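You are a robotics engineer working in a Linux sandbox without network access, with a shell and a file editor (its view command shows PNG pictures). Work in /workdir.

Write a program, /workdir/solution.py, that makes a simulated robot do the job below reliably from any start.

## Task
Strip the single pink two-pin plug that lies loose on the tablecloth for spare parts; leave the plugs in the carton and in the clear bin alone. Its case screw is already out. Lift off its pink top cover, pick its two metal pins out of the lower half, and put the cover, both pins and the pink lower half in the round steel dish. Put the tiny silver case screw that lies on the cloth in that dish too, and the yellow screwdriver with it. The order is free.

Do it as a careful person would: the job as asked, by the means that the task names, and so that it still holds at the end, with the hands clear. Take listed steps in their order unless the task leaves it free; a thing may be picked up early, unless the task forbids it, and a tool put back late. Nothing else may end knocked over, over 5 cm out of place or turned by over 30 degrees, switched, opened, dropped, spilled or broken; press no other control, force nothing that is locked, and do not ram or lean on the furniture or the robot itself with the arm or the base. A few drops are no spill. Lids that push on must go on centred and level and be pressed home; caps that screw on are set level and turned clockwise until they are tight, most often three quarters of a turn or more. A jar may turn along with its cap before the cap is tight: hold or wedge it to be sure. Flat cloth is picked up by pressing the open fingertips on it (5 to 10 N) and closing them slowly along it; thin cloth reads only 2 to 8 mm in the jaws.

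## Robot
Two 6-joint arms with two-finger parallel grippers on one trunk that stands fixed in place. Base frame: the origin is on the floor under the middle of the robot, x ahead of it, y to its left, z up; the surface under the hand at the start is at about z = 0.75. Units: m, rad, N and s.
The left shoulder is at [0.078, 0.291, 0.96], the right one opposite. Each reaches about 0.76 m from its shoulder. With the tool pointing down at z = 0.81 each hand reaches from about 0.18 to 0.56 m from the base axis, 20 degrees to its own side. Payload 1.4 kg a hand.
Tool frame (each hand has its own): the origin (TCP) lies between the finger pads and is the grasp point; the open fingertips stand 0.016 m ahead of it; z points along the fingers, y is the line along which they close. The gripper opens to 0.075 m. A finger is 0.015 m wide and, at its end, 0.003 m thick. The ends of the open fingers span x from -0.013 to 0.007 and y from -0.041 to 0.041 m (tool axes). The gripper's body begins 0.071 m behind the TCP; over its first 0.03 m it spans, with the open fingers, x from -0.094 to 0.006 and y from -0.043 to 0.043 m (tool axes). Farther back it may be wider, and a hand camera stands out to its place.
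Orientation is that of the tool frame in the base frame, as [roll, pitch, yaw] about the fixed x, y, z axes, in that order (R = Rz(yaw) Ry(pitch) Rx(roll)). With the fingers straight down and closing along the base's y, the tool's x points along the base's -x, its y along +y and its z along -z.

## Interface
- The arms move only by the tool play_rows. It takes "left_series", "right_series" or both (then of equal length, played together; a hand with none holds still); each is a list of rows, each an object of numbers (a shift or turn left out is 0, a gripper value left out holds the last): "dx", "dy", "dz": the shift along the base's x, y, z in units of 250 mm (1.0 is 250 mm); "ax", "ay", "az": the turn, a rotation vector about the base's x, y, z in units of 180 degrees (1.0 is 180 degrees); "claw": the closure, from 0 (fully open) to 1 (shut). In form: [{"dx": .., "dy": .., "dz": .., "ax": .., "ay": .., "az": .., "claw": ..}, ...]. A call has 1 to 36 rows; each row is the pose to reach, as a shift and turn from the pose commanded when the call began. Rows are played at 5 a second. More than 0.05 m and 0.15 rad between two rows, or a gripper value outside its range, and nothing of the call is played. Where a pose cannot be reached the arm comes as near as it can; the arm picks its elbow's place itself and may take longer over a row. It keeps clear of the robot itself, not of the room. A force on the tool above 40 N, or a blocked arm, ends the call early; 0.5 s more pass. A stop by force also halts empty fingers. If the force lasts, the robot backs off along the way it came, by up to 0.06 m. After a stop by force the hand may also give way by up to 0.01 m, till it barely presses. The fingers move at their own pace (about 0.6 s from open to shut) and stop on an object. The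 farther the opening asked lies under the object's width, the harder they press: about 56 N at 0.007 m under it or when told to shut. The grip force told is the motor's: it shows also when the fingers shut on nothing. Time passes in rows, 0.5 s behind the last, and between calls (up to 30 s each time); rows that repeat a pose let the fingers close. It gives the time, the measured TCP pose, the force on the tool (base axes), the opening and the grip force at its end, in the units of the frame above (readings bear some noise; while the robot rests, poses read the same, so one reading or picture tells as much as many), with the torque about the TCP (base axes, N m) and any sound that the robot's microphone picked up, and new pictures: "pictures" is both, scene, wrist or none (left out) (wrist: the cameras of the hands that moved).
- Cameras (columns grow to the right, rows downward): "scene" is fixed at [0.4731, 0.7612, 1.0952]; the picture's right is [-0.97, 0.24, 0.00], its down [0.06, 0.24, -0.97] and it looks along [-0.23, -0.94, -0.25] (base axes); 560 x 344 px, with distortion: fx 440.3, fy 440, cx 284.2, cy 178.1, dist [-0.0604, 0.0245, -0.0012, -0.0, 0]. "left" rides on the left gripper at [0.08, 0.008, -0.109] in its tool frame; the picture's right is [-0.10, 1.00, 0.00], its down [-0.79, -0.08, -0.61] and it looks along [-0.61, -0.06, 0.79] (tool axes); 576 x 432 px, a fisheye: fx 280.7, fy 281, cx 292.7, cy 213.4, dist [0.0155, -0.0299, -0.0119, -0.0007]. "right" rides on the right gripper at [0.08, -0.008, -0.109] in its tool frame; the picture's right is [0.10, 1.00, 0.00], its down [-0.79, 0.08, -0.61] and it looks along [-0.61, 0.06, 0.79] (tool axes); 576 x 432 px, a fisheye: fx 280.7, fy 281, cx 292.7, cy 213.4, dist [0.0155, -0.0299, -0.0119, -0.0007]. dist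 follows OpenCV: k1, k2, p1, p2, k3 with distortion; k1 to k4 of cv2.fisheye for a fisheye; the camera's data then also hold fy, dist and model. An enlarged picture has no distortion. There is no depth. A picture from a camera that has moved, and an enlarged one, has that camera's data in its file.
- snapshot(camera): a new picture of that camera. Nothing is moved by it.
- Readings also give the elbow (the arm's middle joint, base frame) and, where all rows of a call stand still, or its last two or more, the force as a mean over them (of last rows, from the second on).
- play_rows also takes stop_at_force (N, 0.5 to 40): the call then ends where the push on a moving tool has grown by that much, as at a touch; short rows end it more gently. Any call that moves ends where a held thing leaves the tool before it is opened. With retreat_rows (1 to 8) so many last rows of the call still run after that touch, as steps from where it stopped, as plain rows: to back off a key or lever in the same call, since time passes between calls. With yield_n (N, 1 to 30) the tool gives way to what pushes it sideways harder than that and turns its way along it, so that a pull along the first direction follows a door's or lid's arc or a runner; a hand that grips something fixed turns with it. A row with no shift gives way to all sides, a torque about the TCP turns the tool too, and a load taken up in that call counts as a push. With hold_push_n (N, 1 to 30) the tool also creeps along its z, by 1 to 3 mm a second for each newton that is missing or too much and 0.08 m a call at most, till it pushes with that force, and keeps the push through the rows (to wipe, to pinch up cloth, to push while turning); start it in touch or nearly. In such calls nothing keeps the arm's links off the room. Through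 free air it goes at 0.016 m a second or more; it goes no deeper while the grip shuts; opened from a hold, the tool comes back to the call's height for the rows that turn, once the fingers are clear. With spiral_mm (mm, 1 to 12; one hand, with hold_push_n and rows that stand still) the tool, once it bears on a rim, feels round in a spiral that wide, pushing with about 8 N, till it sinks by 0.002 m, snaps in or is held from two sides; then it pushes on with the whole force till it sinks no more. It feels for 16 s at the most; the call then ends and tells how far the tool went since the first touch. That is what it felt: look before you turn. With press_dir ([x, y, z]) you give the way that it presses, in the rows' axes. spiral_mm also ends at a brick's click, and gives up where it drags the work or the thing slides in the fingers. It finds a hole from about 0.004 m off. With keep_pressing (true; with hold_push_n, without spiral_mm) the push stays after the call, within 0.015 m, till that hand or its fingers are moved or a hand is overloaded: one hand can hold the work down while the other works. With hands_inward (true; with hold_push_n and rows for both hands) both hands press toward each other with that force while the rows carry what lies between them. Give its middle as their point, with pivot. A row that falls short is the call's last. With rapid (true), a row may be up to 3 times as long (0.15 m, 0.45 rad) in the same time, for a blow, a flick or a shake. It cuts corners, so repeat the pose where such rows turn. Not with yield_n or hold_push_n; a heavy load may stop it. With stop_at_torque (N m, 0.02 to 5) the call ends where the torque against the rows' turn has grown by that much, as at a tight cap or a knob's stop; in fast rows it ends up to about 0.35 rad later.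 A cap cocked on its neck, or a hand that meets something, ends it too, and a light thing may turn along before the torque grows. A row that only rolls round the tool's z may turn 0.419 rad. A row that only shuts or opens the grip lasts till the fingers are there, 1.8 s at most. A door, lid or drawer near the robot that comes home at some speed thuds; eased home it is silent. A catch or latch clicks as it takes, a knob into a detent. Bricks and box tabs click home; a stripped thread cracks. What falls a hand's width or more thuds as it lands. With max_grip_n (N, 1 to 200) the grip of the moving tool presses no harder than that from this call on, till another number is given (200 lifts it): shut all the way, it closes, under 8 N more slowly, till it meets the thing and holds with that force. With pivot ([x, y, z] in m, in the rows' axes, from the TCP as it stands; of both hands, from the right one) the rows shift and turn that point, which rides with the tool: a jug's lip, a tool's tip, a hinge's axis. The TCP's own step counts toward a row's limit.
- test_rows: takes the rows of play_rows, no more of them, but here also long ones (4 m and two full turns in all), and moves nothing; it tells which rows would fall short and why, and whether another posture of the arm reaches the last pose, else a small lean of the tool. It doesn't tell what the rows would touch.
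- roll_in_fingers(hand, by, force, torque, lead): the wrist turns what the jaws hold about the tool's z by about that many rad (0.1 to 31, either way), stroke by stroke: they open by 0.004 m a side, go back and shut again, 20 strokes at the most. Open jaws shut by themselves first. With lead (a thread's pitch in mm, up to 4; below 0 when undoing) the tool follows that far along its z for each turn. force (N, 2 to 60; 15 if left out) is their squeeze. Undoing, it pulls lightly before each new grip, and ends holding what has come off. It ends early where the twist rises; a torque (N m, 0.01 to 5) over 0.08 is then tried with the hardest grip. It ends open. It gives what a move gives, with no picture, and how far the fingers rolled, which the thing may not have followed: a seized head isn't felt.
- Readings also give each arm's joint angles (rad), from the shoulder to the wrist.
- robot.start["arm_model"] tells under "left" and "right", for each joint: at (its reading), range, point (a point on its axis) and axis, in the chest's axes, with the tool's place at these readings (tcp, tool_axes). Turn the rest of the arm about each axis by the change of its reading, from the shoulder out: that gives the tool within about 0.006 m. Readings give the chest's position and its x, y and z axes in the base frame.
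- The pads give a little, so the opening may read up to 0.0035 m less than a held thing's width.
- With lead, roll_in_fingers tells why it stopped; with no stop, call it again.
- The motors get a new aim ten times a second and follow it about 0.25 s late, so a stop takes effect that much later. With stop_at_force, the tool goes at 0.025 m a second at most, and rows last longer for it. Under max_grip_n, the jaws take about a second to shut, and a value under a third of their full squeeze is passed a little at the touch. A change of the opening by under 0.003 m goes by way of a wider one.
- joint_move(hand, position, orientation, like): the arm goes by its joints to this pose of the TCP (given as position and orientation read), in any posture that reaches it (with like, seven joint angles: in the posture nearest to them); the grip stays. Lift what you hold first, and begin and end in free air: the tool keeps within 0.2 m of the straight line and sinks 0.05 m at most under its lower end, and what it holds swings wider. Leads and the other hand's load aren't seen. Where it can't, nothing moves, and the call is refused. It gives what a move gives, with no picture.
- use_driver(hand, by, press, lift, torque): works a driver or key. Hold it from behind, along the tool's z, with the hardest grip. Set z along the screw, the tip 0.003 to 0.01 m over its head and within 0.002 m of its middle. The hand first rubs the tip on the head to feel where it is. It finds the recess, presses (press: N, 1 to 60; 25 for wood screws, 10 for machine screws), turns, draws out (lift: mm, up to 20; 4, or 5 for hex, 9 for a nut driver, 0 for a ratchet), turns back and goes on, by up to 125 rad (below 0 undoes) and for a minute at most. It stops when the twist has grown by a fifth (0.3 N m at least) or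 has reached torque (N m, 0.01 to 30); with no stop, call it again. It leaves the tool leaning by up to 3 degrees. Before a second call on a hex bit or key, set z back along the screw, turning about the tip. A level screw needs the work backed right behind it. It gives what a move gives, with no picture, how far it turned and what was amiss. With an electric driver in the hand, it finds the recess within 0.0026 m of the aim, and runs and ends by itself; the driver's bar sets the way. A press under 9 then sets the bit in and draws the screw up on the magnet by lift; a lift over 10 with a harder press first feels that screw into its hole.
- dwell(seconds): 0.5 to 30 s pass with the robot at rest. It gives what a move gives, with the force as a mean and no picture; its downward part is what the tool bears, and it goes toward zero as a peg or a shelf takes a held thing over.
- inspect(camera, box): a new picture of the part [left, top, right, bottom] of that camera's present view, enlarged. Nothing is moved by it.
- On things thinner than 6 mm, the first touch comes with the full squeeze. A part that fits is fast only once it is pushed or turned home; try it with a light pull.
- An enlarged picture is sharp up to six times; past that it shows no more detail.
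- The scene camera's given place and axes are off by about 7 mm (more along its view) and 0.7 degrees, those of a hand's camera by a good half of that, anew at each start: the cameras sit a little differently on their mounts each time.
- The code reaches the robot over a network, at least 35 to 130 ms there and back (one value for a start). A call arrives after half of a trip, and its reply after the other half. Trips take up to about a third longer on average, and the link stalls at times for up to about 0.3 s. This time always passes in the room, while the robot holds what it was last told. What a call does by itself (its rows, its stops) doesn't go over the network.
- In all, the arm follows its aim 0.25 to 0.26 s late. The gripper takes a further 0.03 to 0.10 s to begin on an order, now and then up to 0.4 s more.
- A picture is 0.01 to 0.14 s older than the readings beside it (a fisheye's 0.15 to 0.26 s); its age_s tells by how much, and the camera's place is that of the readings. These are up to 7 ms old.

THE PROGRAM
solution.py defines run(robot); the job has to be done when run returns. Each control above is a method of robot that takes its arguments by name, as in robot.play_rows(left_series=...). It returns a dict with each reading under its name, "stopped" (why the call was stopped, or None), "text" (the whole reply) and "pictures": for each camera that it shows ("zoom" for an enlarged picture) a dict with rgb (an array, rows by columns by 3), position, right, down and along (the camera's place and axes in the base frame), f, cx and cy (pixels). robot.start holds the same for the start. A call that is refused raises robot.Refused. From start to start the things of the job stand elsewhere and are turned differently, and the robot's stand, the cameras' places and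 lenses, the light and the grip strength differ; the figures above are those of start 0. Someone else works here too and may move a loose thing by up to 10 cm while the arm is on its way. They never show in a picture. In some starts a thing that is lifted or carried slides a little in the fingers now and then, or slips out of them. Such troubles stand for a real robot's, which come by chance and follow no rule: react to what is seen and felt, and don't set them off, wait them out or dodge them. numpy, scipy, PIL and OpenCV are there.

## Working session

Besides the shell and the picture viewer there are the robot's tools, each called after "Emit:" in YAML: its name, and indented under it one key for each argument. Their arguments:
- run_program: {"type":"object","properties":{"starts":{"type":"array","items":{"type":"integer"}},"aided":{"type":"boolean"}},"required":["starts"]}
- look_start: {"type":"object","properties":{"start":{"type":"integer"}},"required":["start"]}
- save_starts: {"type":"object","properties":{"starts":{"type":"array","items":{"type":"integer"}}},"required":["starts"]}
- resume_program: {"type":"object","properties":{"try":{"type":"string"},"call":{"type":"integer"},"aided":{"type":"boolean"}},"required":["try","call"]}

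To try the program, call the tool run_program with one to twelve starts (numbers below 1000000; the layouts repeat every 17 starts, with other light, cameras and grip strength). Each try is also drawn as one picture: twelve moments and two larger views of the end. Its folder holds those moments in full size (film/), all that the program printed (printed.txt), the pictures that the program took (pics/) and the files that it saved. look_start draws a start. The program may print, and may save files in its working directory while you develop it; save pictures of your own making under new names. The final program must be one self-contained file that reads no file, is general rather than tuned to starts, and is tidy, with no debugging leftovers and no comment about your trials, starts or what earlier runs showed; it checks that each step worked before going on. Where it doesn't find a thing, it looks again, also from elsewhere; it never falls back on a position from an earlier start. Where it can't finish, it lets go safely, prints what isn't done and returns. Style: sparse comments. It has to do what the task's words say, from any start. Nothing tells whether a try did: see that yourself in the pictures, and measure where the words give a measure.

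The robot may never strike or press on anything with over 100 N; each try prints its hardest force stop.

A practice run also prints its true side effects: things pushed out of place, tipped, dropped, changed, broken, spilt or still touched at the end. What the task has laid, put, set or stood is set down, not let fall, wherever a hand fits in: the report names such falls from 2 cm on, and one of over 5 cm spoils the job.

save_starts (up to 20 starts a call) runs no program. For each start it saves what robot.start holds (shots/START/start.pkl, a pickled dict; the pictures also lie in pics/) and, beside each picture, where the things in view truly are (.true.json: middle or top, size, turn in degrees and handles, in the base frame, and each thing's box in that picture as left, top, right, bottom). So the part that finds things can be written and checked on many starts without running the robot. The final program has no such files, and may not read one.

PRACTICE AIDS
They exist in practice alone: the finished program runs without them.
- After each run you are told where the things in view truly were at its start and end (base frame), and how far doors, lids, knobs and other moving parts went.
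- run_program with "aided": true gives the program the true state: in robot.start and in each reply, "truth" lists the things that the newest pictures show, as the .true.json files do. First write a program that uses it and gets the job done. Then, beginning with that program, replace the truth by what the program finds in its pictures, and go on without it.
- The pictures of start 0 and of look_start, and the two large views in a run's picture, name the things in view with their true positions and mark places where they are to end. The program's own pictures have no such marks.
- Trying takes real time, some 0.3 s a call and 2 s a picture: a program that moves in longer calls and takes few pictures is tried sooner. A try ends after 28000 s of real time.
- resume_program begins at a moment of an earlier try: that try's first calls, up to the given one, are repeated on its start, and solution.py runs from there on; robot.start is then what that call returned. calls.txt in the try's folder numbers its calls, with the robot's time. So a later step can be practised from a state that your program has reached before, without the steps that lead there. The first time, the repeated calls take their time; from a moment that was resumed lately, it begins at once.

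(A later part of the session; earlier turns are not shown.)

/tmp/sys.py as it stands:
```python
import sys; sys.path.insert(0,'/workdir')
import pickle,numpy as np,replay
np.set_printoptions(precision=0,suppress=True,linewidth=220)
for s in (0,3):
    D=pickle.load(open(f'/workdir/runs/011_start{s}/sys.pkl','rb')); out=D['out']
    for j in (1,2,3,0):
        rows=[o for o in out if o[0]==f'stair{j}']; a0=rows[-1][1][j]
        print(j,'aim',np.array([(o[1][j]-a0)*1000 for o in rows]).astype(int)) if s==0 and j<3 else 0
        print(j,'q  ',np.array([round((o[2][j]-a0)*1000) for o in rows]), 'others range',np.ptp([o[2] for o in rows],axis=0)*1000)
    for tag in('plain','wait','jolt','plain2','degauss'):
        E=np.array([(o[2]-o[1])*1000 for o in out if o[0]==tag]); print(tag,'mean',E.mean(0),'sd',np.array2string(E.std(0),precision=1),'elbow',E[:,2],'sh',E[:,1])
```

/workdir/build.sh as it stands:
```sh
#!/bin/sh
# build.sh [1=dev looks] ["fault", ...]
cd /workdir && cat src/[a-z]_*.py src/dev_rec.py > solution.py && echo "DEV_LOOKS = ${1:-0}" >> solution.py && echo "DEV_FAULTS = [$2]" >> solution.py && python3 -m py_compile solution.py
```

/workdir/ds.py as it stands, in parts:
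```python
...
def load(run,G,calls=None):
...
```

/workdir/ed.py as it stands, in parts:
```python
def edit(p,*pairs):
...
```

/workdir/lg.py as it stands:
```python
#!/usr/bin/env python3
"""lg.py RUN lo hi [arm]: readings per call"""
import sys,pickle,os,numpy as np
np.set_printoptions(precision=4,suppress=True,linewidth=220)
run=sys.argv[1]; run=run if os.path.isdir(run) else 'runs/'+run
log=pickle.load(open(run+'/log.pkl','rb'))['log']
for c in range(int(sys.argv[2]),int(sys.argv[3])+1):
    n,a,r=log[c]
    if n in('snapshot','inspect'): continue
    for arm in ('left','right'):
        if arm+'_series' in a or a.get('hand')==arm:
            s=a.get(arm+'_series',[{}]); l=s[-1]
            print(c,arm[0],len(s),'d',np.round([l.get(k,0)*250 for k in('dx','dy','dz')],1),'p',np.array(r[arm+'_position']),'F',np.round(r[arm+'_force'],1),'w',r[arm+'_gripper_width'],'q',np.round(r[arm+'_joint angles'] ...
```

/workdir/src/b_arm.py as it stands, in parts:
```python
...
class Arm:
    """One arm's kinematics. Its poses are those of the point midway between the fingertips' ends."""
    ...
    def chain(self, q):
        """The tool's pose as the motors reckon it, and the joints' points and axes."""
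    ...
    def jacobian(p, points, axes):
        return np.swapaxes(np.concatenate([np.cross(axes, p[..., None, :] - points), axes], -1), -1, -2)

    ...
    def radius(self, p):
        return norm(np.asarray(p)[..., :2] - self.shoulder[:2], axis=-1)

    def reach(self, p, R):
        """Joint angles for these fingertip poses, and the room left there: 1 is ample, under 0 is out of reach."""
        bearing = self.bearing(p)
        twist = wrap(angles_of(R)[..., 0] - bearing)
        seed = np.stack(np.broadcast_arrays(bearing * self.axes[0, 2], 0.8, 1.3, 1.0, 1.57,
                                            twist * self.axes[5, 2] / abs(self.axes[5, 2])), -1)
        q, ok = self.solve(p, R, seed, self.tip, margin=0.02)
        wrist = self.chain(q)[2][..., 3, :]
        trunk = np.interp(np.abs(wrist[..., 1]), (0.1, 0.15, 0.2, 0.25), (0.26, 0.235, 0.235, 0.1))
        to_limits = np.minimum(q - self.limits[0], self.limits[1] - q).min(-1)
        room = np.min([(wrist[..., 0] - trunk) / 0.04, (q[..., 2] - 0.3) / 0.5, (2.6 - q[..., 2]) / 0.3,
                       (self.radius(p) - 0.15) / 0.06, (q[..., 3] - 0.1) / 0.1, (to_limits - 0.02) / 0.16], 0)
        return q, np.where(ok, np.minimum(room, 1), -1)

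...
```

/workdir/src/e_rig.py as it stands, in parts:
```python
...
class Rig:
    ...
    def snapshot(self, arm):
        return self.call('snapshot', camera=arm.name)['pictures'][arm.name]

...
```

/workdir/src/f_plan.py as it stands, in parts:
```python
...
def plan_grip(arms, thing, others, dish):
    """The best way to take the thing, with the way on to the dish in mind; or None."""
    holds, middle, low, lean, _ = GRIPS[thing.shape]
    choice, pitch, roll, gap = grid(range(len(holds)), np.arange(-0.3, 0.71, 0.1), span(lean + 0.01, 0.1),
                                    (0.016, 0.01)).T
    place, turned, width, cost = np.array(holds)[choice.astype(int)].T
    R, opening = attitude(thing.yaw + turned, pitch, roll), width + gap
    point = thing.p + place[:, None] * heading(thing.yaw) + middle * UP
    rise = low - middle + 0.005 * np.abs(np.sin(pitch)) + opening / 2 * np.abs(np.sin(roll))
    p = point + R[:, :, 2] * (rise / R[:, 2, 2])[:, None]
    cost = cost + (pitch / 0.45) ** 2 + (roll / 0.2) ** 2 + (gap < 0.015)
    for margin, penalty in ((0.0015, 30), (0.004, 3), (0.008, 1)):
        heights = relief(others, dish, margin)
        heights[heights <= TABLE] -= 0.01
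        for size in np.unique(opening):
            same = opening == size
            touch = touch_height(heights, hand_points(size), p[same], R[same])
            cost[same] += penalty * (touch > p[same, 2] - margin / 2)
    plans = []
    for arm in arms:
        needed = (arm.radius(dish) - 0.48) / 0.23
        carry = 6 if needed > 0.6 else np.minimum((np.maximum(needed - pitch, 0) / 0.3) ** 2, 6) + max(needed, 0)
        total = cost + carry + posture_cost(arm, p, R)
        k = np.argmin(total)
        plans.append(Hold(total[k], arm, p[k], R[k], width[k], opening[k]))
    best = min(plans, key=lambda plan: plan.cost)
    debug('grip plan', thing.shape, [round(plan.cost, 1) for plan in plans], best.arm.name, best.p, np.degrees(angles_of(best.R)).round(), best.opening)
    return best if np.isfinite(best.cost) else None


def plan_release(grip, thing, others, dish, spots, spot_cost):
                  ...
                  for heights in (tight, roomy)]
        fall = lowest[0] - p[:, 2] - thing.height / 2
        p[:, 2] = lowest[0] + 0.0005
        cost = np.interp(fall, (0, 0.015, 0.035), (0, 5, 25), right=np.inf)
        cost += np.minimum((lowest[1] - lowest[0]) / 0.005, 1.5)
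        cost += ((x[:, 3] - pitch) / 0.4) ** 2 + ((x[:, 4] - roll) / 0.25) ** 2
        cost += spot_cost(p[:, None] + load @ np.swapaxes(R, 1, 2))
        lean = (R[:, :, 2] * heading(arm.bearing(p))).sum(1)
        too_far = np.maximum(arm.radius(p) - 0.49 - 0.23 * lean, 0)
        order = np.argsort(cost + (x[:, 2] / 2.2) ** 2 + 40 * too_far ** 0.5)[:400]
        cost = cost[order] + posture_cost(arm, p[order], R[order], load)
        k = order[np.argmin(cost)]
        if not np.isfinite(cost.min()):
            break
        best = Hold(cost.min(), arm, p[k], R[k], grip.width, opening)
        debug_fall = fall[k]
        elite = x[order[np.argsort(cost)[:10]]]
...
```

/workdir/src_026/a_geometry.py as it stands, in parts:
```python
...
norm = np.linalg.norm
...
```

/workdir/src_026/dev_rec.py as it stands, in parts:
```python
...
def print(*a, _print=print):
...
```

```bash
cd /workdir && python3 final.py && cmp solution.py final_026.py; sed -n 1,80p runs/027_start733997/debug.txt | cut -c1-200; python3 lg.py 027_start733997 92 146 q
```

```text
unused: set()
undefined: set()
unused in place_view {'self'}
unused in rise {'self'}
unused in attempt {'self'}
1708 lines
[c4 p4] fingers left 0.51 [-3.4  -1.84  1.14 -7.  ]
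[c7 p7] fingers right 0.61 [-6.76  -0.536 -4.14  -2.2  ]
[c32 p19] features [1947. 2308. 2041. 1425. 1058.  739.  723.  838. 1272.  874.  626. 1123. 1315. 2131.]
[c32 p19] features [2527. 2760. 2673. 1626. 1450.  916. 1029.  914. 1650. 1020.  791. 1495. 1588. 2489.]
[c32 p19] matches [869. 994. 870. 585. 436. 270. 279. 279. 453. 253. 266. 439. 578. 779.]
[c32 p19] matches [870. 994. 870. 585. 436. 269. 281. 279. 454. 254. 268. 440. 578. 778.]
[c32 p19] dish 0.42 [ 0.498 -0.079]
[c32 p19] look over [0.315 0.21  0.75 ] left [0.303 0.204 0.83 ] [-19.  -6.   0.]
[c36 p20] look left True [-0.159 -1.658 -0.648]
[c37 p21] shaft 0.55
[c37 p21] noted screwdriver [0.311 0.214 0.75 ] 51 1.0
[c37 p21] look over [0.433 0.049 0.75 ] left [0.432 0.037 0.83 ] [-34.  -0.   0.]
[c41 p22] look left True [-4.004  5.405 -1.877]
[c42 p23] shell? 0.51 0.37 [0.433 0.052 0.75 ] [0.437 0.051 0.75 ]
[c42 p23] noted plug [0.433 0.052 0.75 ] 3 0.51
[c42 p23] look over [0.428 0.019 0.75 ] left [0.402 0.026 0.83 ] [-37.  -0.   0.]
[c45 p24] look left True [ 2.138 -1.134  0.059]
[c47 p26] small? [([('pin', 0.53), ('flat pin', 0.26)], array([0.419, 0.103, 0.75 ]))]
[c47 p26] noted pin [0.419 0.103 0.75 ] 151 0.53
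[c48 p27] small? [([('upright screw', 0.73), ('screw', 0.34)], array([0.478, 0.078, 0.75 ]))]
[c48 p27] noted upright screw [0.478 0.078 0.75 ] 0 0.73
[c50 p29] small? []
[c51 p30] small? []
[c52 p31] small? [([('pin', 0.46), ('flat pin', 0.38)], array([0.546, 0.14 , 0.75 ]))]
[c52 p31] noted pin [0.546 0.14  0.75 ] 128 0.46
[c52 p31] grip plan screwdriver [1.7, 1.2] right [0.305 0.206 0.754] [51. 23.  0.] 0.033
[c52 p31] release plan (3.2, array([-0.03 ,  0.013,  0.772]), array([-27.,  33.,   1.]), 'fall', 5.7)
[c52 p31] grip plan upright screw [1.1, 0.8] right [0.48  0.08  0.757] [34. 23.  0.] 0.021
[c56 p32] look right True [ 0.717  0.14  -0.355]
[c56 p32] dish 0.24 [ 0.498 -0.079]
[c57 p33] small? [([('upright screw', 0.61), ('screw', 0.33)], array([0.478, 0.079, 0.75 ]))]
[c57 p33] noted upright screw [0.478 0.079 0.75 ] 36 0.61
[c57 p33] seen upright screw [-0.91  0.41  0.  ] 36
[c57 p33] grip plan upright screw [1.1, 0.8] right [0.479 0.08  0.757] [36. 23.  0.] 0.021
[c61 p34] look right True [ 0.889 -0.992 -0.403]
[c62 p34] settling [ 1.762 -0.746  6.502] [-1.611  0.948 -4.382]
[c69 p34] settled 7 [0.366 0.81  0.146] [-1.307 -0.47  -4.436]
[c71 p34] closed 4.5 off [ 0.195  0.194 -0.343]
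[c73 p34] lifted 4.5
[c73 p34] release plan (0.0, array([ 0.007, -0.001,  0.771]), array([31., 23.,  1.]), 'fall', 0.0)
[c76 p35] look right True [-1.055  1.358 -0.337]
[c76 p35] dish 0.46 [ 0.498 -0.079]
[c78 p35] settling [2.212 2.744 9.275] [-2.14  -2.585 -6.178]
[c82 p35] settled 4 [-0.436 -0.04   0.825] [-1.371 -2.611 -7.148]
[c83 p35] letting go 4.5
[c88 p36] look right True [ 0.076 -1.228 -0.414]
[c88 p36] dish 0.49 [ 0.498 -0.079]
[c89 p37] lies there 40
[c90 p37] grip plan pin [1.1, 15.3] left [0.547 0.14  0.753] [-52.  17.  -0.] 0.022
[c94 p38] look left True [-1.481 -1.445  0.425]
[c94 p38] dish 0.18 [ 0.498 -0.079]
[c95 p39] small? [([('pin', 0.7), ('flat pin', 0.21)], array([0.544, 0.138, 0.75 ]))]
[c95 p39] noted pin [0.544 0.138 0.75 ] 122 0.7
[c95 p39] seen pin [-2.428 -2.194  0.   ] -6
[c95 p39] grip plan pin [1.2, 14.9] left [0.544 0.138 0.753] [-58.  17.   0.] 0.022
[c99 p40] look left True [ 0.701 -0.415  1.16 ]
[c100 p40] settling [2.077 0.664 7.784] [-1.943 -0.842 -6.243]
[c104 p40] settled 4 [-0.727 -0.112  0.668] [-0.766 -1.991 -7.095]
[c106 p40] closed 5.5 off [-1.361  0.342  0.345]
[c108 p40] lifted 5.5
[c108 p40] release plan (2.7, array([ 0.035, -0.009,  0.774]), array([-47.,  33.,   3.]), 'fall', 6.5)
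[c111 p41] look left True [-0.79   2.227 -1.973]
[c111 p41] dish 0.52 [ 0.499 -0.079]
[c113 p41] settling [ 0.383  1.14  10.288] [-0.303 -1.433 -7.495]
[c117 p41] settled 4 [-0.089 -0.053  0.915] [ 0.046 -1.57  -6.73 ]
[c118 p41] letting go 5.5
[c124 p42] look left True [-6.622  4.758 -1.264]
[c124 p42] dish 0.48 [ 0.499 -0.079]
[c125 p43] lies there 109
[c125 p43] grip plan pin [1.1, 1.0] right [0.419 0.104 0.753] [151.  -0.  -6.] 0.022
[c129 p44] look right True [ 0.23  -0.35   0.866]
[c129 p44] dish 0.17 [ 0.499 -0.079]
[c130 p45] small? [([('pin', 0.58), ('flat pin', 0.2)], array([0.417, 0.103, 0.75 ]))]
[c130 p45] noted pin [0.417 0.103 0.75 ] 150 0.58
[c130 p45] seen pin [-1.727 -0.618  0.   ] -1
[c130 p45] grip plan pin [1.1, 1.0] right [0.417 0.103 0.753] [150.  -0.  -6.] 0.022
[c134 p46] look right True [ 0.183  0.267 -0.482]
[c135 p46] settling [ 0.432 -0.025  4.648] [-0.453  0.142 -2.633]
[c136 p46] settled 1 [ 0.661 -0.385  0.446] [-0.919  0.449 -1.22 ]
[c138 p46] closed 5.4 off [1.72  0.973 1.649]
92 l 22 d [ 280.2 -318.6  -76.6] p [0.5669 0.1047 0.8626] F [-11.6   5.   -1.4] w 0.075 q [ 0.35  0.94  0.93  0.88  1.36 -0.56] 
96 l 5 d [-0.7 -0.7 -0.7] p [0.5663 0.1045 0.862 ] F [-6.6  3.2 -1.3] w 0.0222 q [ 0.35  0.96  0.9   0.92  1.34 -0.66] 
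97 l 10 d [ -0.5  -1.  -68.5] p [0.5669 0.1026 0.7979] F [-1.2  0.9  2.2] w 0.0222 q [ 0.35  1.01  1.05  0.7   1.33 -0.67] 
100 l 6 d [-0.8  0.3 -7.1] p [0.5654 0.1027 0.7882] F [ 1.4 -0.2  1.5] w 0.0222 q [ 0.35  1.02  1.08  0.67  1.34 -0.67] 
101 l 2 d [-1.2 -0.4 -4. ] p [0.5643 0.1027 0.7849] F [ 0.6 -0.4  0.3] w 0.0222 q [ 0.35  1.02  1.09  0.66  1.34 -0.67] 
102 l 2 d [-0.6 -0.4 -2.7] p [0.5631 0.1031 0.7814] F [-3.4  2.2  1.5] w 0.0222 q [ 0.35  1.02  1.1   0.65  1.34 -0.67] 
103 l 2 d [ 0.1 -0.7 -0.7] p [0.5633 0.1029 0.7815] F [0.2 0.2 0.5] w 0.0222 q [ 0.35  1.02  1.1   0.65  1.34 -0.67] 
104 l 2 d [-0.  -0.5 -0.7] p [0.5625 0.1018 0.781 ] F [-2.5  1.1  2.5] w 0.0222 q [ 0.35  1.02  1.1   0.65  1.34 -0.67] 
105 l 2 d [0.8 2.  7.1] p [0.5633 0.1026 0.7808] F [ 4.7 -0.4  1.2] w 0.0223 q [ 0.35  1.02  1.11  0.64  1.34 -0.67] 
106 l 3 d [0. 0. 0.] p [0.5619 0.1024 0.7807] F [-0.2  0.1  0.3] w 0.0055 q [ 0.35  1.02  1.11  0.64  1.33 -0.67] 
107 l 5 d [-0.5  0.9 19.6] p [0.5554 0.1053 0.7872] F [ 0.2  0.5 -2.9] w 0.0055 q [ 0.35  1.    1.11  0.69  1.33 -0.67] 
108 l 7 d [-6.1  3.7 57.2] p [0.5535 0.1081 0.847 ] F [ 0.5 -0.6 -1.4] w 0.0055 q [ 0.35  0.95  0.97  0.9   1.33 -0.67] 
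109 l 13 d [ -25.5 -235.7   -4.2] p [ 0.5272 -0.1261  0.8472] F [ 5.1 -4.4 -0.4] w 0.0055 q [ 0.73  1.12  0.76  0.56  1.51 -0.08] 
112 l 4 d [  1.   -2.8 -25.4] p [ 0.5315 -0.131   0.8378] F [-7.1  6.3  0.8] w 0.0055 q [ 0.73  1.14  0.78  0.49  1.51 -0.08] 
113 l 6 d [-0.1 -0.2 -9. ] p [ 0.5316 -0.1308  0.8267] F [-6.3  6.9  0. ] w 0.0055 q [ 0.73  1.15  0.79  0.47  1.52 -0.08] 
114 l 2 d [-0.2 -0.7 -4. ] p [ 0.5307 -0.1307  0.8214] F [-4.   3.2  0.4] w 0.0055 q [ 0.73  1.16  0.79  0.47  1.52 -0.08] 
115 l 2 d [ 0.4 -0.8 -3.1] p [ 0.5315 -0.1318  0.8176] F [-6.6  5.9  0.9] w 0.0055 q [ 0.73  1.17  0.78  0.46  1.52 -0.08] 
116 l 2 d [-0.2 -0.3 -0.8] p [ 0.5314 -0.1325  0.8177] F [-2.7  2.6  0.1] w 0.0055 q [ 0.73  1.17  0.78  0.46  1.52 -0.08] 
117 l 2 d [-0.1  0.1 -0.8] p [ 0.5311 -0.1323  0.8172] F [-3.6  4.1  1.6] w 0.0055 q [ 0.73  1.17  0.78  0.46  1.52 -0.08] 
118 l 2 d [-0.   1.6  6.7] p [ 0.5309 -0.1307  0.8117] F [-1.8  0.8 -0.8] w 0.0055 q [ 0.73  1.18  0.8   0.45  1.52 -0.08] 
119 l 3 d [0. 0. 0.] p [ 0.5309 -0.1312  0.8139] F [ 4.6 -4.7  0.5] w 0.0144 q [ 0.73  1.18  0.78  0.46  1.52 -0.08] 
120 l 4 d [-0.1  1.9  9.5] p [ 0.528  -0.1268  0.8125] F [-2.3  0.9 -1.8] w 0.0144 q [ 0.73  1.17  0.79  0.48  1.52 -0.08] 
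121 l 6 d [-2.5  4.7 47.5] p [ 0.5276 -0.1257  0.8788] F [-9.8  8.7 -1.6] w 0.0144 q [ 0.73  1.13  0.61  0.7   1.51 -0.08] 
126 l 24 d [-237.6  542.9   62. ] p [0.2932 0.4186 0.9362] F [3.8 1.4 0.9] w 0.0144 q [-0.5   0.04  1.95  1.04  1.54  0.06] 
127 r 33 d [189.1 512.7 -86.9] p [0.437  0.0825 0.8559] F [-4.  -5.9 -0.8] w 0.0748 q [ 0.86  1.06  0.72  1.25  1.54 -1.7 ] 
131 r 4 d [-2.  -0.1 -0.9] p [0.4345 0.0821 0.8503] F [3.7 3.5 0.2] w 0.0451 q [ 0.87  1.08  0.71  1.25  1.53 -1.69] 
132 r 10 d [ -0.4   0.9 -71.5] p [0.4345 0.0839 0.7817] F [-4.6 -5.3  0.7] w 0.0239 q [ 0.87  1.12  0.91  1.    1.53 -1.69] 
135 r 5 d [-0.2 -0.2 -5.5] p [0.4332 0.0832 0.7743] F [ -8.5 -11.2   1.5] w 0.0233 q [ 0.87  1.12  0.93  0.99  1.54 -1.69] 
136 r 2 d [-0.3  0.  -2.8] p [0.4334 0.0829 0.7701] F [-7.1 -8.4  0.8] w 0.0233 q [ 0.87  1.13  0.93  0.98  1.54 -1.69] 
137 r 2 d [ 0.9 -0.4  1.2] p [0.4339 0.0832 0.7695] F [ 3.2  3.3 -0.5] w 0.0221 q [ 0.87  1.13  0.94  0.97  1.54 -1.69] 
138 r 3 d [0. 0. 0.] p [0.4345 0.0841 0.7713] F [-2.8 -3.8  1. ] w 0.0054 q [ 0.87  1.13  0.93  0.97  1.53 -1.69] 
139 r 5 d [ 1.2  1.  21.2] p [0.4313 0.0798 0.7781] F [ 0.5 -0.4 -2.4] w 0.0054 q [ 0.87  1.12  0.91  1.02  1.53 -1.69] 
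140 r 7 d [-2.9 -4.9 58.1] p [0.4307 0.0774 0.8392] F [-0.1  0.1 -1.5] w 0.0054 q [ 0.87  1.08  0.75  1.24  1.53 -1.69] 
141 r 14 d [  93.8 -215.3  -26.2] p [ 0.5228 -0.135   0.8174] F [4.4 2.4 0.1] w 0.0054 q [ 0.43  1.    0.98  1.07  1.6  -1.07] 
144 r 4 d [  0.2  -2.  -27.1] p [ 0.5268 -0.1341  0.8039] F [0.2 1.2 0.9] w 0.0054 q [ 0.43  1.    1.04  0.99  1.6  -1.07] 
145 r 6 d [-0.   0.1 -9. ] p [ 0.5251 -0.1353  0.7914] F [-3.  -1.7  1.2] w 0.0054 q [ 0.43  1.02  1.06  0.96  1.6  -1.07] 
146 r 2 d [ 0.4 -1.8 -4. ] p [ 0.5274 -0.1356  0.7902] F [-1.2  0.6  1.4] w 0.0054 q [ 0.43  1.02  1.06  0.95  1.6  -1.07] 
```

```bash
cd /workdir && ls runs/026_start733997/pics/*.png | sed -n 26,42p | tr '\n' ' '; ls runs/026_start733997/pics | grep -E "^1[0-9][0-9]_.*png" | tr '\n' ' '
```

```text
runs/026_start733997/pics/052_left.png runs/026_start733997/pics/053_zoom.png runs/026_start733997/pics/054_zoom.png runs/026_start733997/pics/055_zoom.png runs/026_start733997/pics/056_zoom.png runs/026_start733997/pics/057_zoom.png runs/026_start733997/pics/058_zoom.png runs/026_start733997/pics/059_zoom.png runs/026_start733997/pics/065_right.png runs/026_start733997/pics/066_zoom.png runs/026_start733997/pics/071_right.png runs/026_start733997/pics/093_right.png runs/026_start733997/pics/106_right.png runs/026_start733997/pics/107_zoom.png runs/026_start733997/pics/114_left.png runs/026_start733997/pics/115_zoom.png runs/026_start733997/pics/120_left.png 106_right.png 107_zoom.png 114_left.png 115_zoom.png 120_left.png 137_left.png 168_right.png 169_zoom.png 173_right.png 
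```

```bash
cd /workdir && cat > solution.py <<'EOF'
def show(r):
    print({k: r[k] for k in ('left_position', 'left_orientation', 'left_force', 'left_wrist_torque', 'left_joint angles', 'left_elbow', 'left_gripper_width') if k in r}, r.get('stopped'))
def run(robot):
    print(robot.start['text'][:500])
    show(robot.start)
    r = robot.dwell(seconds=1.0); show(r); print(r.get('left_mean force'))
    robot.snapshot(camera='scene'); robot.snapshot(camera='left')
    for k in range(4):
        r = robot.play_rows(left_series=[dict(dz=0.04 * i) for i in (1, 2, 2, 2)], pictures='none'); show(r)
EOF
```

```text
(no output)
```

Emit:
resume_program:
  try: "026_start733997"
  call: 128

```text
start 733997: the program ran to its end; ended at 230 s after 7 calls; force stops 5, the hardest at 40 N; side effects: none; picture: runs/028_start733997/film.png
truly, at the start (base frame, m): plug cover middle [0.449, 0.032, 0.762], turned -90.0 degrees; parts dish top [0.508, -0.102, 0.764], turned 102.0 degrees; plug pin middle [0.558, 0.122, 0.754], turned 29.0 degrees; plug pin middle [0.428, 0.089, 0.754], turned 57.0 degrees; upper-row plug middle [0.449, 0.032, 0.754], turned -90.0 degrees; yellow screwdriver middle [0.361, 0.229, 0.759], turned 49.0 degrees; steel parts dish middle [0.508, -0.102, 0.771], turned 102.0 degrees; previous channel key middle [0.583, 0.457, 0.772], slid to -0.0 (shut 0.0, open 0.001); next channel key middle [0.596, 0.457, 0.772], slid to -0.0 (shut 0.0, open 0.001); remote control middle [0.579, 0.47, 0.761], turned -92.0 degrees; volume down key middle [0.584, 0.483, 0.772], slid to -0.0 (shut 0.0, open 0.001); socket box middle [0.7, -0.192, 0.769], turned -62.0 degrees
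truly, at the end (base frame, m): plug cover middle [0.449, 0.032, 0.762], turned -90.0 degrees; parts dish top [0.508, -0.102, 0.764], turned 102.0 degrees; plug pin middle [0.524, -0.106, 0.766], turned 128.0 degrees; plug pin middle [0.428, 0.089, 0.754], turned 57.0 degrees; upper-row plug middle [0.449, 0.032, 0.754], turned -90.0 degrees; case screw middle [0.512, -0.106, 0.771], turned -113.0 degrees; yellow screwdriver middle [0.361, 0.229, 0.759], turned 49.0 degrees; steel parts dish middle [0.508, -0.102, 0.771], turned 102.0 degrees; stripped lead end middle [0.657, -0.004, 0.753], turned -75.0 degrees; red wire root middle [0.661, -0.015, 0.753], turned to -0.0 degrees (shut -90.0, open 90.0); red wire middle [0.67, -0.023, 0.753], turned to -0.0 degrees (shut -90.0, open 90.0); socket box middle [0.7, -0.192, 0.769], turned -62.0 degrees; handled pink plug middle [0.881, -0.065, 0.762], turned -34.0 degrees; handled pink plug middle [0.883, -0.115, 0.772], turned -93.0 degrees; handled pink plug middle [0.885, -0.157, 0.762], turned -97.0 degrees; handled pink plug middle [0.884, -0.189, 0.762], turned -95.0 degrees
truly, parts that move: previous channel key slides from 0 (shut) to 1 (open) mm: -0 at the start, -0 to -0 on the way, -0 at the end; next channel key slides from 0 (shut) to 1 (open) mm: -0 at the start, -0 to -0 on the way, -0 at the end; volume down key slides from 0 (shut) to 1 (open) mm: -0 at the start, -0 to -0 on the way, -0 at the end; wide carton flap turns from 0 (shut) to 120 (open) degrees: 214 at the start, 214 to 214 on the way, 214 at the end; red wire root turns from -90 (shut) to 90 (open) degrees: -0 at the start, -0 to -0 on the way, -0 at the end; red wire turns from -90 (shut) to 90 (open) degrees: -0 at the start, -0 to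 -0 on the way, -0 at the end
rque': [0.07, 0.06, -0.02], 'left_joint angles': [0.73, 1.201, 0.0, 0.578, 0.745, 1.494, -0.124], 'left_elbow': [0.2553, 0.1245, 1.0549], 'left_gripper_width': 0.0146} stopped in row 5 (left hand): the force on the tool passed its limit at 40 N (the readings are from after the stop); the commanded pose is now the measured one
{'left_position': [0.5246, -0.1253, 0.8576], 'left_orientation': [3.121, 0.665, 2.255], 'left_force': [4.1, -3.0, 0.1], 'left_wrist_torque': [0.01, 0.05, 0.0], 'left_joint angles': [0.73, 1.187, 0.0, 0.565, 0.728, 1.494, -0.124], 'left_elbow': [0.2557, 0.1244, 1.0599], 'left_gripper_width': 0.0146} None
[4.73, -4.18, -1.19]
{'left_position': [0.5131, -0.1153, 0.8473], 'left_orientation': [3.138, 0.6, 2.264], 'left_force': [6.9, -6.4, -0.7], 'left_wrist_torque': [0.07, 0.06, 0.01], 'left_joint angles': [0.73, 1.18, 0.0, 0.592, 0.775, 1.491, -0.124], 'left_elbow': [0.2553, 0.125, 1.062], 'left_gripper_width': 0.0146} stopped in row 3 (left hand): the force on the tool passed its limit at 40 N (the readings are from after the stop); the commanded pose is now the measured one
{'left_position': [0.504, -0.1077, 0.8443], 'left_orientation': [-3.138, 0.548, 2.267], 'left_force': [10.3, -10.2, -0.3], 'left_wrist_torque': [0.08, 0.05, -0.02], 'left_joint angles': [0.73, 1.18, 0.0, 0.585, 0.834, 1.492, -0.124], 'left_elbow': [0.2553, 0.125, 1.062], 'left_gripper_width': 0.0146} stopped in row 4 (left hand): the force on the tool passed its limit at 40 N (the readings are from after the stop); the commanded pose is now the measured one
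{'left_position': [0.495, -0.0992, 0.8455], 'left_orientation': [-3.128, 0.499, 2.272], 'left_force': [9.0, -7.5, -0.6], 'left_wrist_torque': [0.06, 0.03, 0.01], 'left_joint angles': [0.728, 1.173, 0.0, 0.576, 0.901, 1.489, -0.124], 'left_elbow': [0.2561, 0.1232, 1.0617], 'left_gripper_width': 0.0146} stopped in row 4 (left hand): the force on the tool passed its limit at 40 N (the readings are from after the stop); the commanded pose is now the measured one
{'left_position': [0.4803, -0.0867, 0.8391], 'left_orientation': [-3.113, 0.417, 2.277], 'left_force': [-5.1, 5.1, -3.5], 'left_wrist_torque': [0.04, 0.11, -0.02], 'left_joint angles': [0.73, 1.171, 0.0, 0.581, 0.977, 1.489, -0.124], 'left_elbow': [0.2562, 0.1244, 1.0621], 'left_gripper_width': 0.0146} stopped in row 3 (left hand): the force on the tool passed its limit at 40 N (the readings are from after the stop); the commanded pose is now the measured one
```

```bash
cd /workdir && cp final_026.py solution.py
```

```text
(no output)
```

```bash
cd /workdir && cat > elb.py <<'EOF'
import pickle,glob,numpy as np,solution as S
np.set_printoptions(precision=2,suppress=True,linewidth=200)
st=pickle.load(open('shots/0/start.pkl','rb'))
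arms={n:S.Arm(st,n) for n in('left','right')}
print(arms['left'].limits)
a=arms['left']
for e in (0.1,0.2,0.3,0.4,0.5,0.55,0.6,0.7,0.8,1.0,1.3):
    q=np.array([0.73,1.18,e,0.745,1.49,-0.12]); p,R,pts,ax=a.chain(q); J=a.jacobian(p,pts,ax)
    Ji=np.linalg.inv(J.T)
    print(e,'r',round(float(a.radius(p)),3),'N per Nm',np.linalg.norm(Ji[:3],axis=0))
D=[]
for f in sorted(glob.glob('runs/0[12]*/log.pkl')):
    if int(f[5:8])<17: continue
    log=pickle.load(open(f,'rb'))['log']
    for c,(n,args,r) in enumerate(log):
        if n!='play_rows': continue
        for s in arms:
            if s+'_series' in args:
                D.append((r[s+'_joint angles'][3],np.linalg.norm(r[s+'_force']),bool(r.get('stopped')),s=='left',f,c))
                if r.get('stopped'): print(f,c,s,r[s+'_joint angles'],r['stopped'][:80])
X=np.array([d[:4] for d in D],float)
for lo,hi in zip([0,.4,.5,.55,.6,.65,.7,.8,.9,1,1.2,1.5],[.4,.5,.55,.6,.65,.7,.8,.9,1,1.2,1.5,3]):
    m=(X[:,0]>=lo)&(X[:,0]<hi)
    if m.any(): print(lo,hi,m.sum(),'left',int(X[m,3].sum()),np.percentile(X[m,1],[50,90,100]),int(X[m,2].sum()))
for d in sorted(D)[:25]: print(np.round(d[:2],2),d[2:])
EOF
python3 elb.py
```

```text
[[-2.58 -1.54  0.03 -1.54  0.03 -2.06]
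 [ 3.02  2.06  3.05  1.54  3.11  2.06]]
0.1 r 0.678 N per Nm [ 1.82 26.99 55.12 28.26  1.64  0.8 ]
0.2 r 0.675 N per Nm [  1.8   92.88 190.07  97.24   1.53   0.95]
0.3 r 0.667 N per Nm [  1.78  64.03 131.01  67.04   1.41   1.09]
0.4 r 0.655 N per Nm [ 1.77 23.9  48.76 25.02  1.29  1.22]
0.5 r 0.639 N per Nm [ 1.78 14.78 30.   15.48  1.17  1.34]
0.55 r 0.63 N per Nm [ 1.78 12.45 25.18 13.04  1.1   1.41]
0.6 r 0.619 N per Nm [ 1.79 10.78 21.71 11.28  1.03  1.46]
0.7 r 0.596 N per Nm [ 1.81  8.55 17.04  8.95  0.89  1.58]
0.8 r 0.57 N per Nm [ 1.84  7.14 14.05  7.48  0.75  1.69]
1.0 r 0.508 N per Nm [ 1.94  5.5  10.46  5.77  0.42  1.9 ]
1.3 r 0.398 N per Nm [2.19 4.34 7.68 4.55 0.18 2.19]
runs/018_start126/log.pkl 795 left [0.035, 0.559, 0.0, 1.688, 1.011, 1.585, 0.817] stopped in row 14 (left hand): the arm was blocked; the commanded pose is now th
runs/024_start4502/log.pkl 300 right [0.054, 0.607, 0.0, 1.864, 0.663, 1.611, 0.267] stopped in row 2 (right hand): the held thing left the tool; the commanded pose 
0 0.4 13 left 7 [2.05 4.63 7.67] 0
0.4 0.5 36 left 9 [ 6.77 12.09 14.54] 0
0.5 0.55 27 left 11 [ 7.3  12.37 15.64] 0
0.55 0.6 73 left 32 [ 4.83  9.75 16.34] 0
0.6 0.65 124 left 52 [ 4.54 10.55 15.49] 0
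0.65 0.7 146 left 63 [ 4.39  9.42 15.3 ] 0
0.7 0.8 716 left 306 [ 4.02  8.49 15.63] 0
0.8 0.9 1090 left 356 [ 2.85  7.66 15.27] 0
0.9 1 949 left 281 [ 2.52  6.66 14.14] 0
1 1.2 1177 left 500 [ 2.39  6.24 13.1 ] 0
1.2 1.5 1249 left 420 [ 2.28  5.44 11.15] 0
1.5 3 3577 left 1356 [ 2.16  3.94 15.21] 2
[0.26 1.05] (False, True, 'runs/025_start1712/log.pkl', 314)
[0.26 1.  ] (False, True, 'runs/025_start1712/log.pkl', 315)
[0.28 2.05] (False, True, 'runs/025_start1712/log.pkl', 316)
[0.31 2.58] (False, False, 'runs/018_start121/log.pkl', 207)
[0.32 2.67] (False, True, 'runs/025_start1712/log.pkl', 313)
[0.32 0.88] (False, True, 'runs/025_start1712/log.pkl', 312)
[0.33 1.17] (False, False, 'runs/018_start125/log.pkl', 64)
[0.35 0.84] (False, True, 'runs/018_start126/log.pkl', 789)
[0.36 1.9 ] (False, False, 'runs/018_start125/log.pkl', 70)
[0.36 4.71] (False, False, 'runs/018_start120/log.pkl', 271)
[0.38 7.67] (False, False, 'runs/018_start120/log.pkl', 65)
[0.39 2.38] (False, True, 'runs/023_start2408/log.pkl', 1169)
[0.39 4.31] (False, False, 'runs/024_start3413/log.pkl', 71)
[0.4  4.06] (False, True, 'runs/018_start122/log.pkl', 144)
[0.4  0.99] (False, True, 'runs/023_start2408/log.pkl', 686)
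[0.4  7.54] (False, False, 'runs/018_start125/log.pkl', 81)
[0.41 1.84] (False, False, 'runs/018_start120/log.pkl', 55)
[ 0.41 11.37] (False, True, 'runs/021_start499994/log.pkl', 175)
[0.41 9.48] (False, False, 'runs/018_start121/log.pkl', 193)
[0.42 8.1 ] (False, False, 'runs/018_start122/log.pkl', 154)
[0.42 6.78] (False, False, 'runs/018_start122/log.pkl', 170)
[0.42 4.2 ] (False, False, 'runs/023_start2408/log.pkl', 1971)
[0.42 1.18] (False, True, 'runs/023_start2408/log.pkl', 1619)
[0.43 2.72] (False, True, 'runs/023_start2408/log.pkl', 2219)
[ 0.43 10.28] (False, False, 'runs/018_start120/log.pkl', 190)
```

View /workdir/runs/028_start733997/film.png

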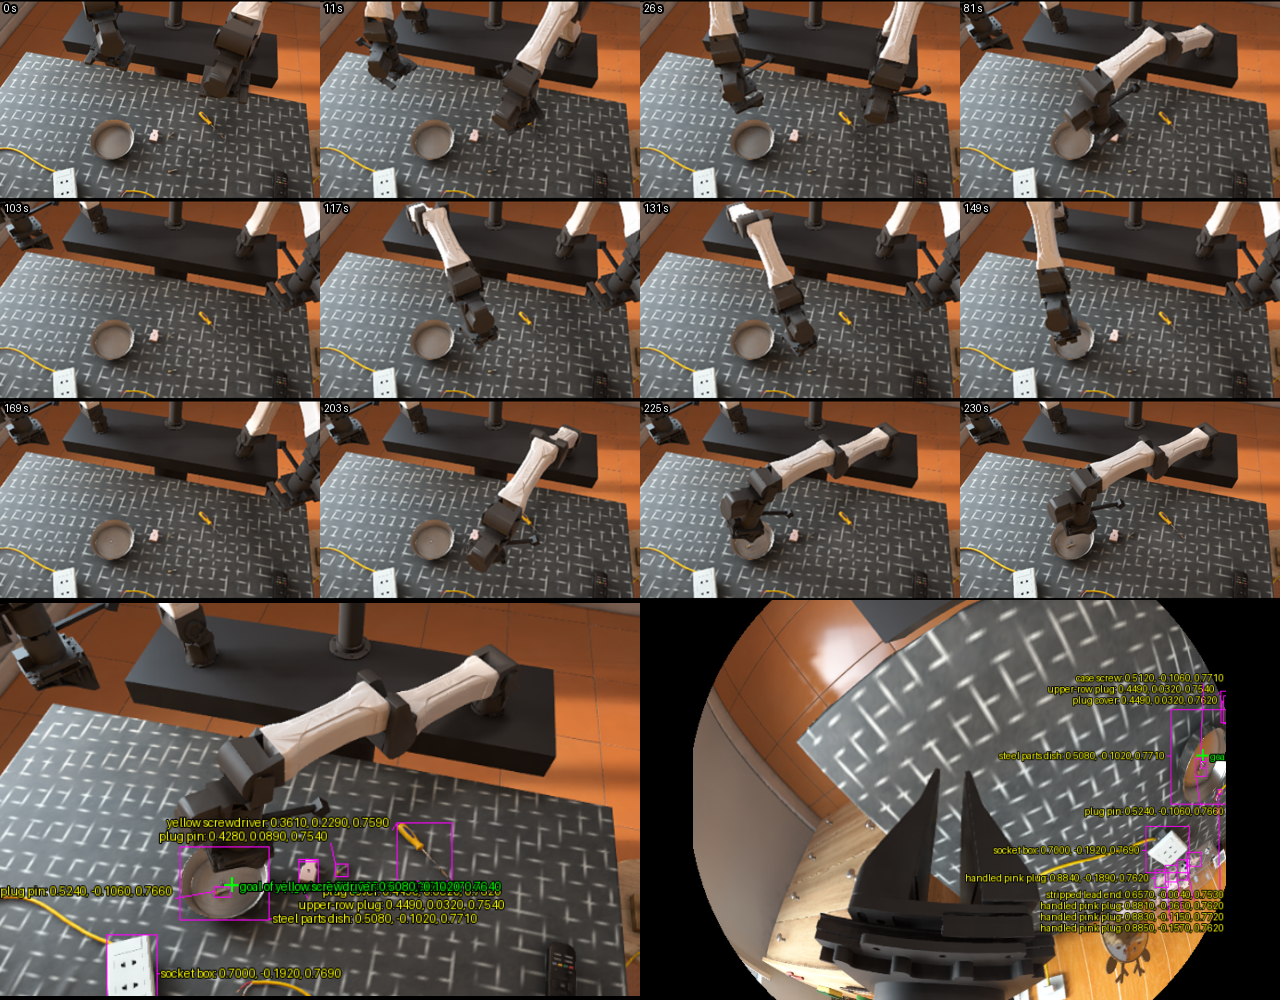

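```bash
cd /workdir && cat > solution.py <<'EOF'
def show(tag, r):
    print(tag, r['left_position'], r['left_force'], [r['left_joint angles'][i] for i in (1, 3, 4)], 'STOP' if r.get('stopped') else '')
def run(robot):
    show('start', robot.start)
    for k in range(9):
        r = robot.play_rows(left_series=[dict(dz=0.004 * i) for i in (1, 2, 3, 4, 5)], pictures='none'); show('slow', r)
        if r['stopped']: break
    r = robot.play_rows(left_series=[dict(dz=0.04 * i, dx=-0.03 * i, dy=0.027 * i) for i in (1, 2, 3, 4, 4)], pictures='none'); show('back+up', r)
    r = robot.play_rows(left_series=[dict(dz=0.04 * i) for i in (1, 2, 2)], pictures='none'); show('up', r)
EOF
```

```text
(no output)
```

Emit:
resume_program:
  try: "026_start733997"
  call: 128

```text
start 733997: the program ran to its end; ended at 228 s after 3 calls; force stops 2, the hardest at 40 N; side effects: none; picture: runs/029_start733997/film.png
truly, at the start (base frame, m): plug cover middle [0.449, 0.032, 0.762], turned -90.0 degrees; parts dish top [0.508, -0.102, 0.764], turned 102.0 degrees; plug pin middle [0.558, 0.122, 0.754], turned 29.0 degrees; plug pin middle [0.428, 0.089, 0.754], turned 57.0 degrees; upper-row plug middle [0.449, 0.032, 0.754], turned -90.0 degrees; yellow screwdriver middle [0.361, 0.229, 0.759], turned 49.0 degrees; steel parts dish middle [0.508, -0.102, 0.771], turned 102.0 degrees; previous channel key middle [0.583, 0.457, 0.772], slid to -0.0 (shut 0.0, open 0.001); next channel key middle [0.596, 0.457, 0.772], slid to -0.0 (shut 0.0, open 0.001); remote control middle [0.579, 0.47, 0.761], turned -92.0 degrees; volume down key middle [0.584, 0.483, 0.772], slid to -0.0 (shut 0.0, open 0.001); socket box middle [0.7, -0.192, 0.769], turned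 -62.0 degrees
truly, at the end (base frame, m): plug cover middle [0.449, 0.032, 0.762], turned -90.0 degrees; parts dish top [0.508, -0.102, 0.764], turned 102.0 degrees; plug pin middle [0.524, -0.106, 0.766], turned 128.0 degrees; plug pin middle [0.428, 0.089, 0.754], turned 57.0 degrees; upper-row plug middle [0.449, 0.032, 0.754], turned -90.0 degrees; case screw middle [0.512, -0.106, 0.771], turned -113.0 degrees; yellow screwdriver middle [0.361, 0.229, 0.759], turned 49.0 degrees; steel parts dish middle [0.508, -0.102, 0.771], turned 102.0 degrees; red wire root middle [0.661, -0.015, 0.753], turned to -0.0 degrees (shut -90.0, open 90.0); stripped lead end middle [0.657, -0.004, 0.753], turned -75.0 degrees; white wire root middle [0.665, -0.013, 0.753], turned to 0.0 degrees (shut -90.0, open 90.0); red wire middle [0.67, -0.023, 0.753], turned to -0.0 degrees (shut -90.0, open 90.0); white wire middle [0.677, -0.016, 0.753], turned to -0.0 degrees (shut -90.0, open 90.0); socket box middle [0.7, -0.192, 0.769], turned -62.0 degrees; handled pink plug middle [0.883, -0.115, 0.772], turned -93.0 degrees; handled pink plug middle [0.881, -0.065, 0.762], turned -34.0 degrees
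truly, parts that move: previous channel key slides from 0 (shut) to 1 (open) mm: -0 at the start, -0 to -0 on the way, -0 at the end; next channel key slides from 0 (shut) to 1 (open) mm: -0 at the start, -0 to -0 on the way, -0 at the end; volume down key slides from 0 (shut) to 1 (open) mm: -0 at the start, -0 to -0 on the way, -0 at the end; red wire root turns from -90 (shut) to 90 (open) degrees: -0 at the start, -0 to -0 on the way, -0 at the end; white wire root turns from -90 (shut) to 90 (open) degrees: 0 at the start, 0 to 0 on the way, 0 at the end; red wire turns from -90 (shut) to 90 (open) degrees: -0 at the start, -0 to -0 on the way, -0 at the end; white wire turns from -90 (shut) to 90 (open) degrees: -0 at the start, -0 to -0 on the way, -0 at the end
start [0.5188, -0.1201, 0.843] [-0.4, 1.1, -3.5] [1.201, 0.578, 0.745] STOP
slow [0.5178, -0.119, 0.8463] [10.9, -9.1, 0.6] [1.187, 0.592, 0.745] STOP
back+up [0.4868, -0.0921, 0.8812] [11.3, -9.7, 0.2] [0.906, 0.983, 0.651] 
up [0.493, -0.0976, 0.9197] [6.9, -6.4, 1.6] [0.878, 0.904, 0.702]
```

```bash
cd /workdir && cp final_026.py solution.py
```

```text
(no output)
```

```bash
cd /workdir; cat dry.py; ./build.sh 0; time python3 dry.py 0 > /tmp/dry_old0.txt 2>&1; cut -c1-260 /tmp/dry_old0.txt
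```

```text
"""plan-only walk through the job on the true layouts"""
import sys,pickle,cv2,numpy as np,glob
from ds import *
from pv import files_by_call
G=code()
def start_of(run,d):
    r=dict(d['log'][0][2]); F=files_by_call(run)
    r['pictures']={c:dict(p,rgb=cv2.imread(f)[:,:,::-1].copy()) for (c,p),f in zip(r['pictures'].items(),F[0])}
    return r
class R: pass
ims=[]
for run in RUNS[int(sys.argv[1])::2]:
    d=pickle.load(open(run+'/log.pkl','rb')); T=truth_at(run,d,0); robot=R(); robot.start=start_of(run,d)
    job=G['Job'](robot); job.lying=true_things(G,T); job.dish=np.r_[[t for t in T if 'dish' in t['name']][0]['p'][:2],0.75]
    job.choose_lane(); out=[]; im=np.full((300,300,3),255,np.uint8); cv2.circle(im,(150,150),127,(0,0,0)); cv2.circle(im,(150,150),80,(200,200,200))
    for kind in G['SEATS']:
        while G['count'](job.lying,kind):
            t=[t for t in job.lying if t.kind==kind][-1]; grip=job.plan_take(t); job.lying.remove(t)
            if t.shape=='plug': job.lying.append(G['Thing']('shell',t.p,t.yaw)); t=G['Thing']('shell',t.p,t.yaw,base=0.758)
            place=job.plan_into_dish(t,grip)
            if place is None: out.append(kind[:6]+' RELAY'); continue
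            left=t.carried(grip,place.p,place.R,0.764); job.stored.append(left)
            out.append(f"{grip.arm.name[0]}{grip.cost:.0f}+{place.cost:.0f}"+(f" fall {LOG[-1][1][-1]} off lane {np.degrees(G['wrap'](left.yaw-job.lane)):.0f} {LOG[-1][1][2]}" if kind=='screwdriver' else ''))
            for b in left.boxes(0):
                u=((b-job.dish)@G['turn'](job.lane*G['UP']))[:,:2]*2000+150; cv2.polylines(im,[cv2.convexHull(np.int32(u))],True,(255,0,0))
    n=int(run.split('start')[1])%17; print(n,' '.join(out),flush=True); cv2.putText(im,str(n),(3,14),0,0.5,(0,0,255)); cv2.imwrite(f'/tmp/dry{n:02}.png',im)
0 r0+0 l1+0 r1+1 r0+1 r0+1 l1+6 fall 8.8 off lane 9 [-140.    6.   13.]
2 r2+0 r1+0 l2+3 l2+3 l2+4 l2+8 fall 10.0 off lane 1 [-154.    4.   22.]
4 r0+0 r0+0 r1+1 r0+2 r0+2 l1+4 fall 8.6 off lane -1 [-44.  31.  -2.]
6 r1+0 r0+0 r1+1 r0+2 r0+3 r2+12 fall 18.4 off lane 0 [32. 40. 22.]
8 r5+0 l2+0 l0+1 l0+2 l0+3 l0+4 fall 8.1 off lane -6 [-32.  15.   0.]
10 r0+0 r0+0 r0+2 r0+1 r0+3 l2+4 fall 8.2 off lane 4 [-50.  37.   1.]
12 r0+0 r0+0 l1+1 l0+3 l0+5 l1+5 fall 8.3 off lane -5 [38. -3. -8.]
14 r0+0 r0+0 r0+1 r0+2 r0+3 r2+4 fall 9.3 off lane 1 [32. 22.  0.]
16 r0+0 r0+0 r0+1 r0+2 r0+2 l2+7 fall 9.8 off lane 3 [-145.    2.   17.]
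real	2m21.821s
user	2m17.790s
sys	0m5.188s
```

```bash
cd /workdir && nproc && python3 dry.py 1 > /tmp/dry_old1.txt 2>&1; cut -c1-200 /tmp/dry_old1.txt
python3 - <<'EOF'
from ed import edit
edit('b_arm.py',("""        room = np.min([(wrist[..., 0] - trunk) / 0.04, (q[..., 2] - 0.3) / 0.5, (2.6 - q[..., 2]) / 0.3,
""","""        # Near a straight elbow, small joint torques read as large forces, which stop the arm.
        room = np.min([(wrist[..., 0] - trunk) / 0.04, (q[..., 2] - 0.67) / 0.22, (2.6 - q[..., 2]) / 0.3,
"""))
edit('f_plan.py',("(arm.radius(dish) - 0.48)","(arm.radius(dish) - 0.47)"),("arm.radius(p) - 0.49 - 0.23","arm.radius(p) - 0.48 - 0.23"))
EOF
./build.sh 0; echo NEW; python3 dry.py 0 > /tmp/dry_new0.txt 2>&1 & python3 dry.py 1 > /tmp/dry_new1.txt 2>&1; wait; cat /tmp/dry_new0.txt /tmp/dry_new1.txt | cut -c1-200
```

```text
2
1 r1+0 r0+0 r0+1 r0+2 r0+2 r2+4 fall 8.9 off lane 3 [30. 16. -3.]
3 r0+0 l1+2 r1+1 r0+2 r0+2 r1+4 fall 8.1 off lane -11 [-28.  26.  -5.]
5 r1+0 r1+0 l1+3 r0+1 r0+2 r1+4 fall 8.3 off lane -7 [-25.  37.   1.]
7 r0+0 l1+0 l0+1 l0+2 l0+3 l0+5 fall 8.5 off lane -8 [44. -8. -6.]
9 r0+0 r0+0 r0+1 r0+2 r0+2 l2+4 fall 9.1 off lane 2 [-36.  35.  -1.]
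11 r0+0 r0+0 l1+3 r0+1 r0+2 l1+4 fall 9.5 off lane -5 [-52.  29.   1.]
13 r0+0 r0+0 r0+1 r0+2 r0+2 l1+6 fall 8.7 off lane 14 [-134.    4.   15.]
15 r0+0 r0+0 r0+1 r0+2 r0+2 r1+4 fall 8.0 off lane -6 [-51.  32.  -5.]
NEW
0 r0+0 l1+0 r1+1 r1+1 r1+2 l1+6 fall 9.4 off lane 6 [-145.    4.   15.]
2 r2+0 r1+0 r4+1 r2+1 r2+3 l6+7 fall 11.1 off lane -5 [ 50. -14. -19.]
4 r0+0 r0+0 r1+1 r0+2 r0+3 l1+4 fall 9.0 off lane 0 [-43.  30.  -2.]
6 r1+0 r0+0 r1+1 r0+2 r0+2 r3+12 fall 18.2 off lane 0 [-19.  40. -23.]
8 r6+0 l2+0 l0+1 l0+2 l0+2 l0+4 fall 8.4 off lane -5 [-31.  14.   0.]
10 r0+0 r0+0 r0+1 r0+2 r0+2 l6+5 fall 10.4 off lane 8 [-51.  31.   1.]
12 r0+0 r1+0 l1+1 l1+2 l1+4 l1+5 fall 8.9 off lane -3 [ 34.   3. -13.]
14 r0+0 r0+0 r0+1 r0+3 r0+3 r2+4 fall 8.1 off lane -5 [45. 25. -1.]
16 r0+0 r0+0 r0+1 r0+2 r0+2 l2+7 fall 9.8 off lane 11 [-131.   12.   19.]
1 r1+0 r0+0 r0+1 r0+2 r0+2 r2+4 fall 9.0 off lane -4 [32. 22. -7.]
3 r0+0 l1+2 r1+0 r0+2 r0+2 r1+4 fall 8.2 off lane -7 [-27.  32.  -5.]
5 r1+0 l1+2 l1+4 r1+1 r1+2 r2+4 fall 8.1 off lane 3 [58. 37.  6.]
7 r1+0 l1+1 l0+1 l0+2 l0+4 l0+5 fall 8.4 off lane -9 [-146.   -8.    3.]
9 r0+0 r0+0 r0+1 r0+2 r0+2 r5+8 fall 15.0 off lane 0 [-27.  40. -10.]
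11 r0+0 r1+0 l1+3 r1+2 r1+2 l1+4 fall 9.8 off lane -6 [-52.  31.  -3.]
13 r0+0 r0+0 r0+1 r0+2 r0+2 l1+7 fall 10.0 off lane 1 [-142.    5.   16.]
15 r0+0 r0+0 r0+1 r0+2 r0+2 r1+4 fall 8.5 off lane -3 [-48.  33.  -6.]
```

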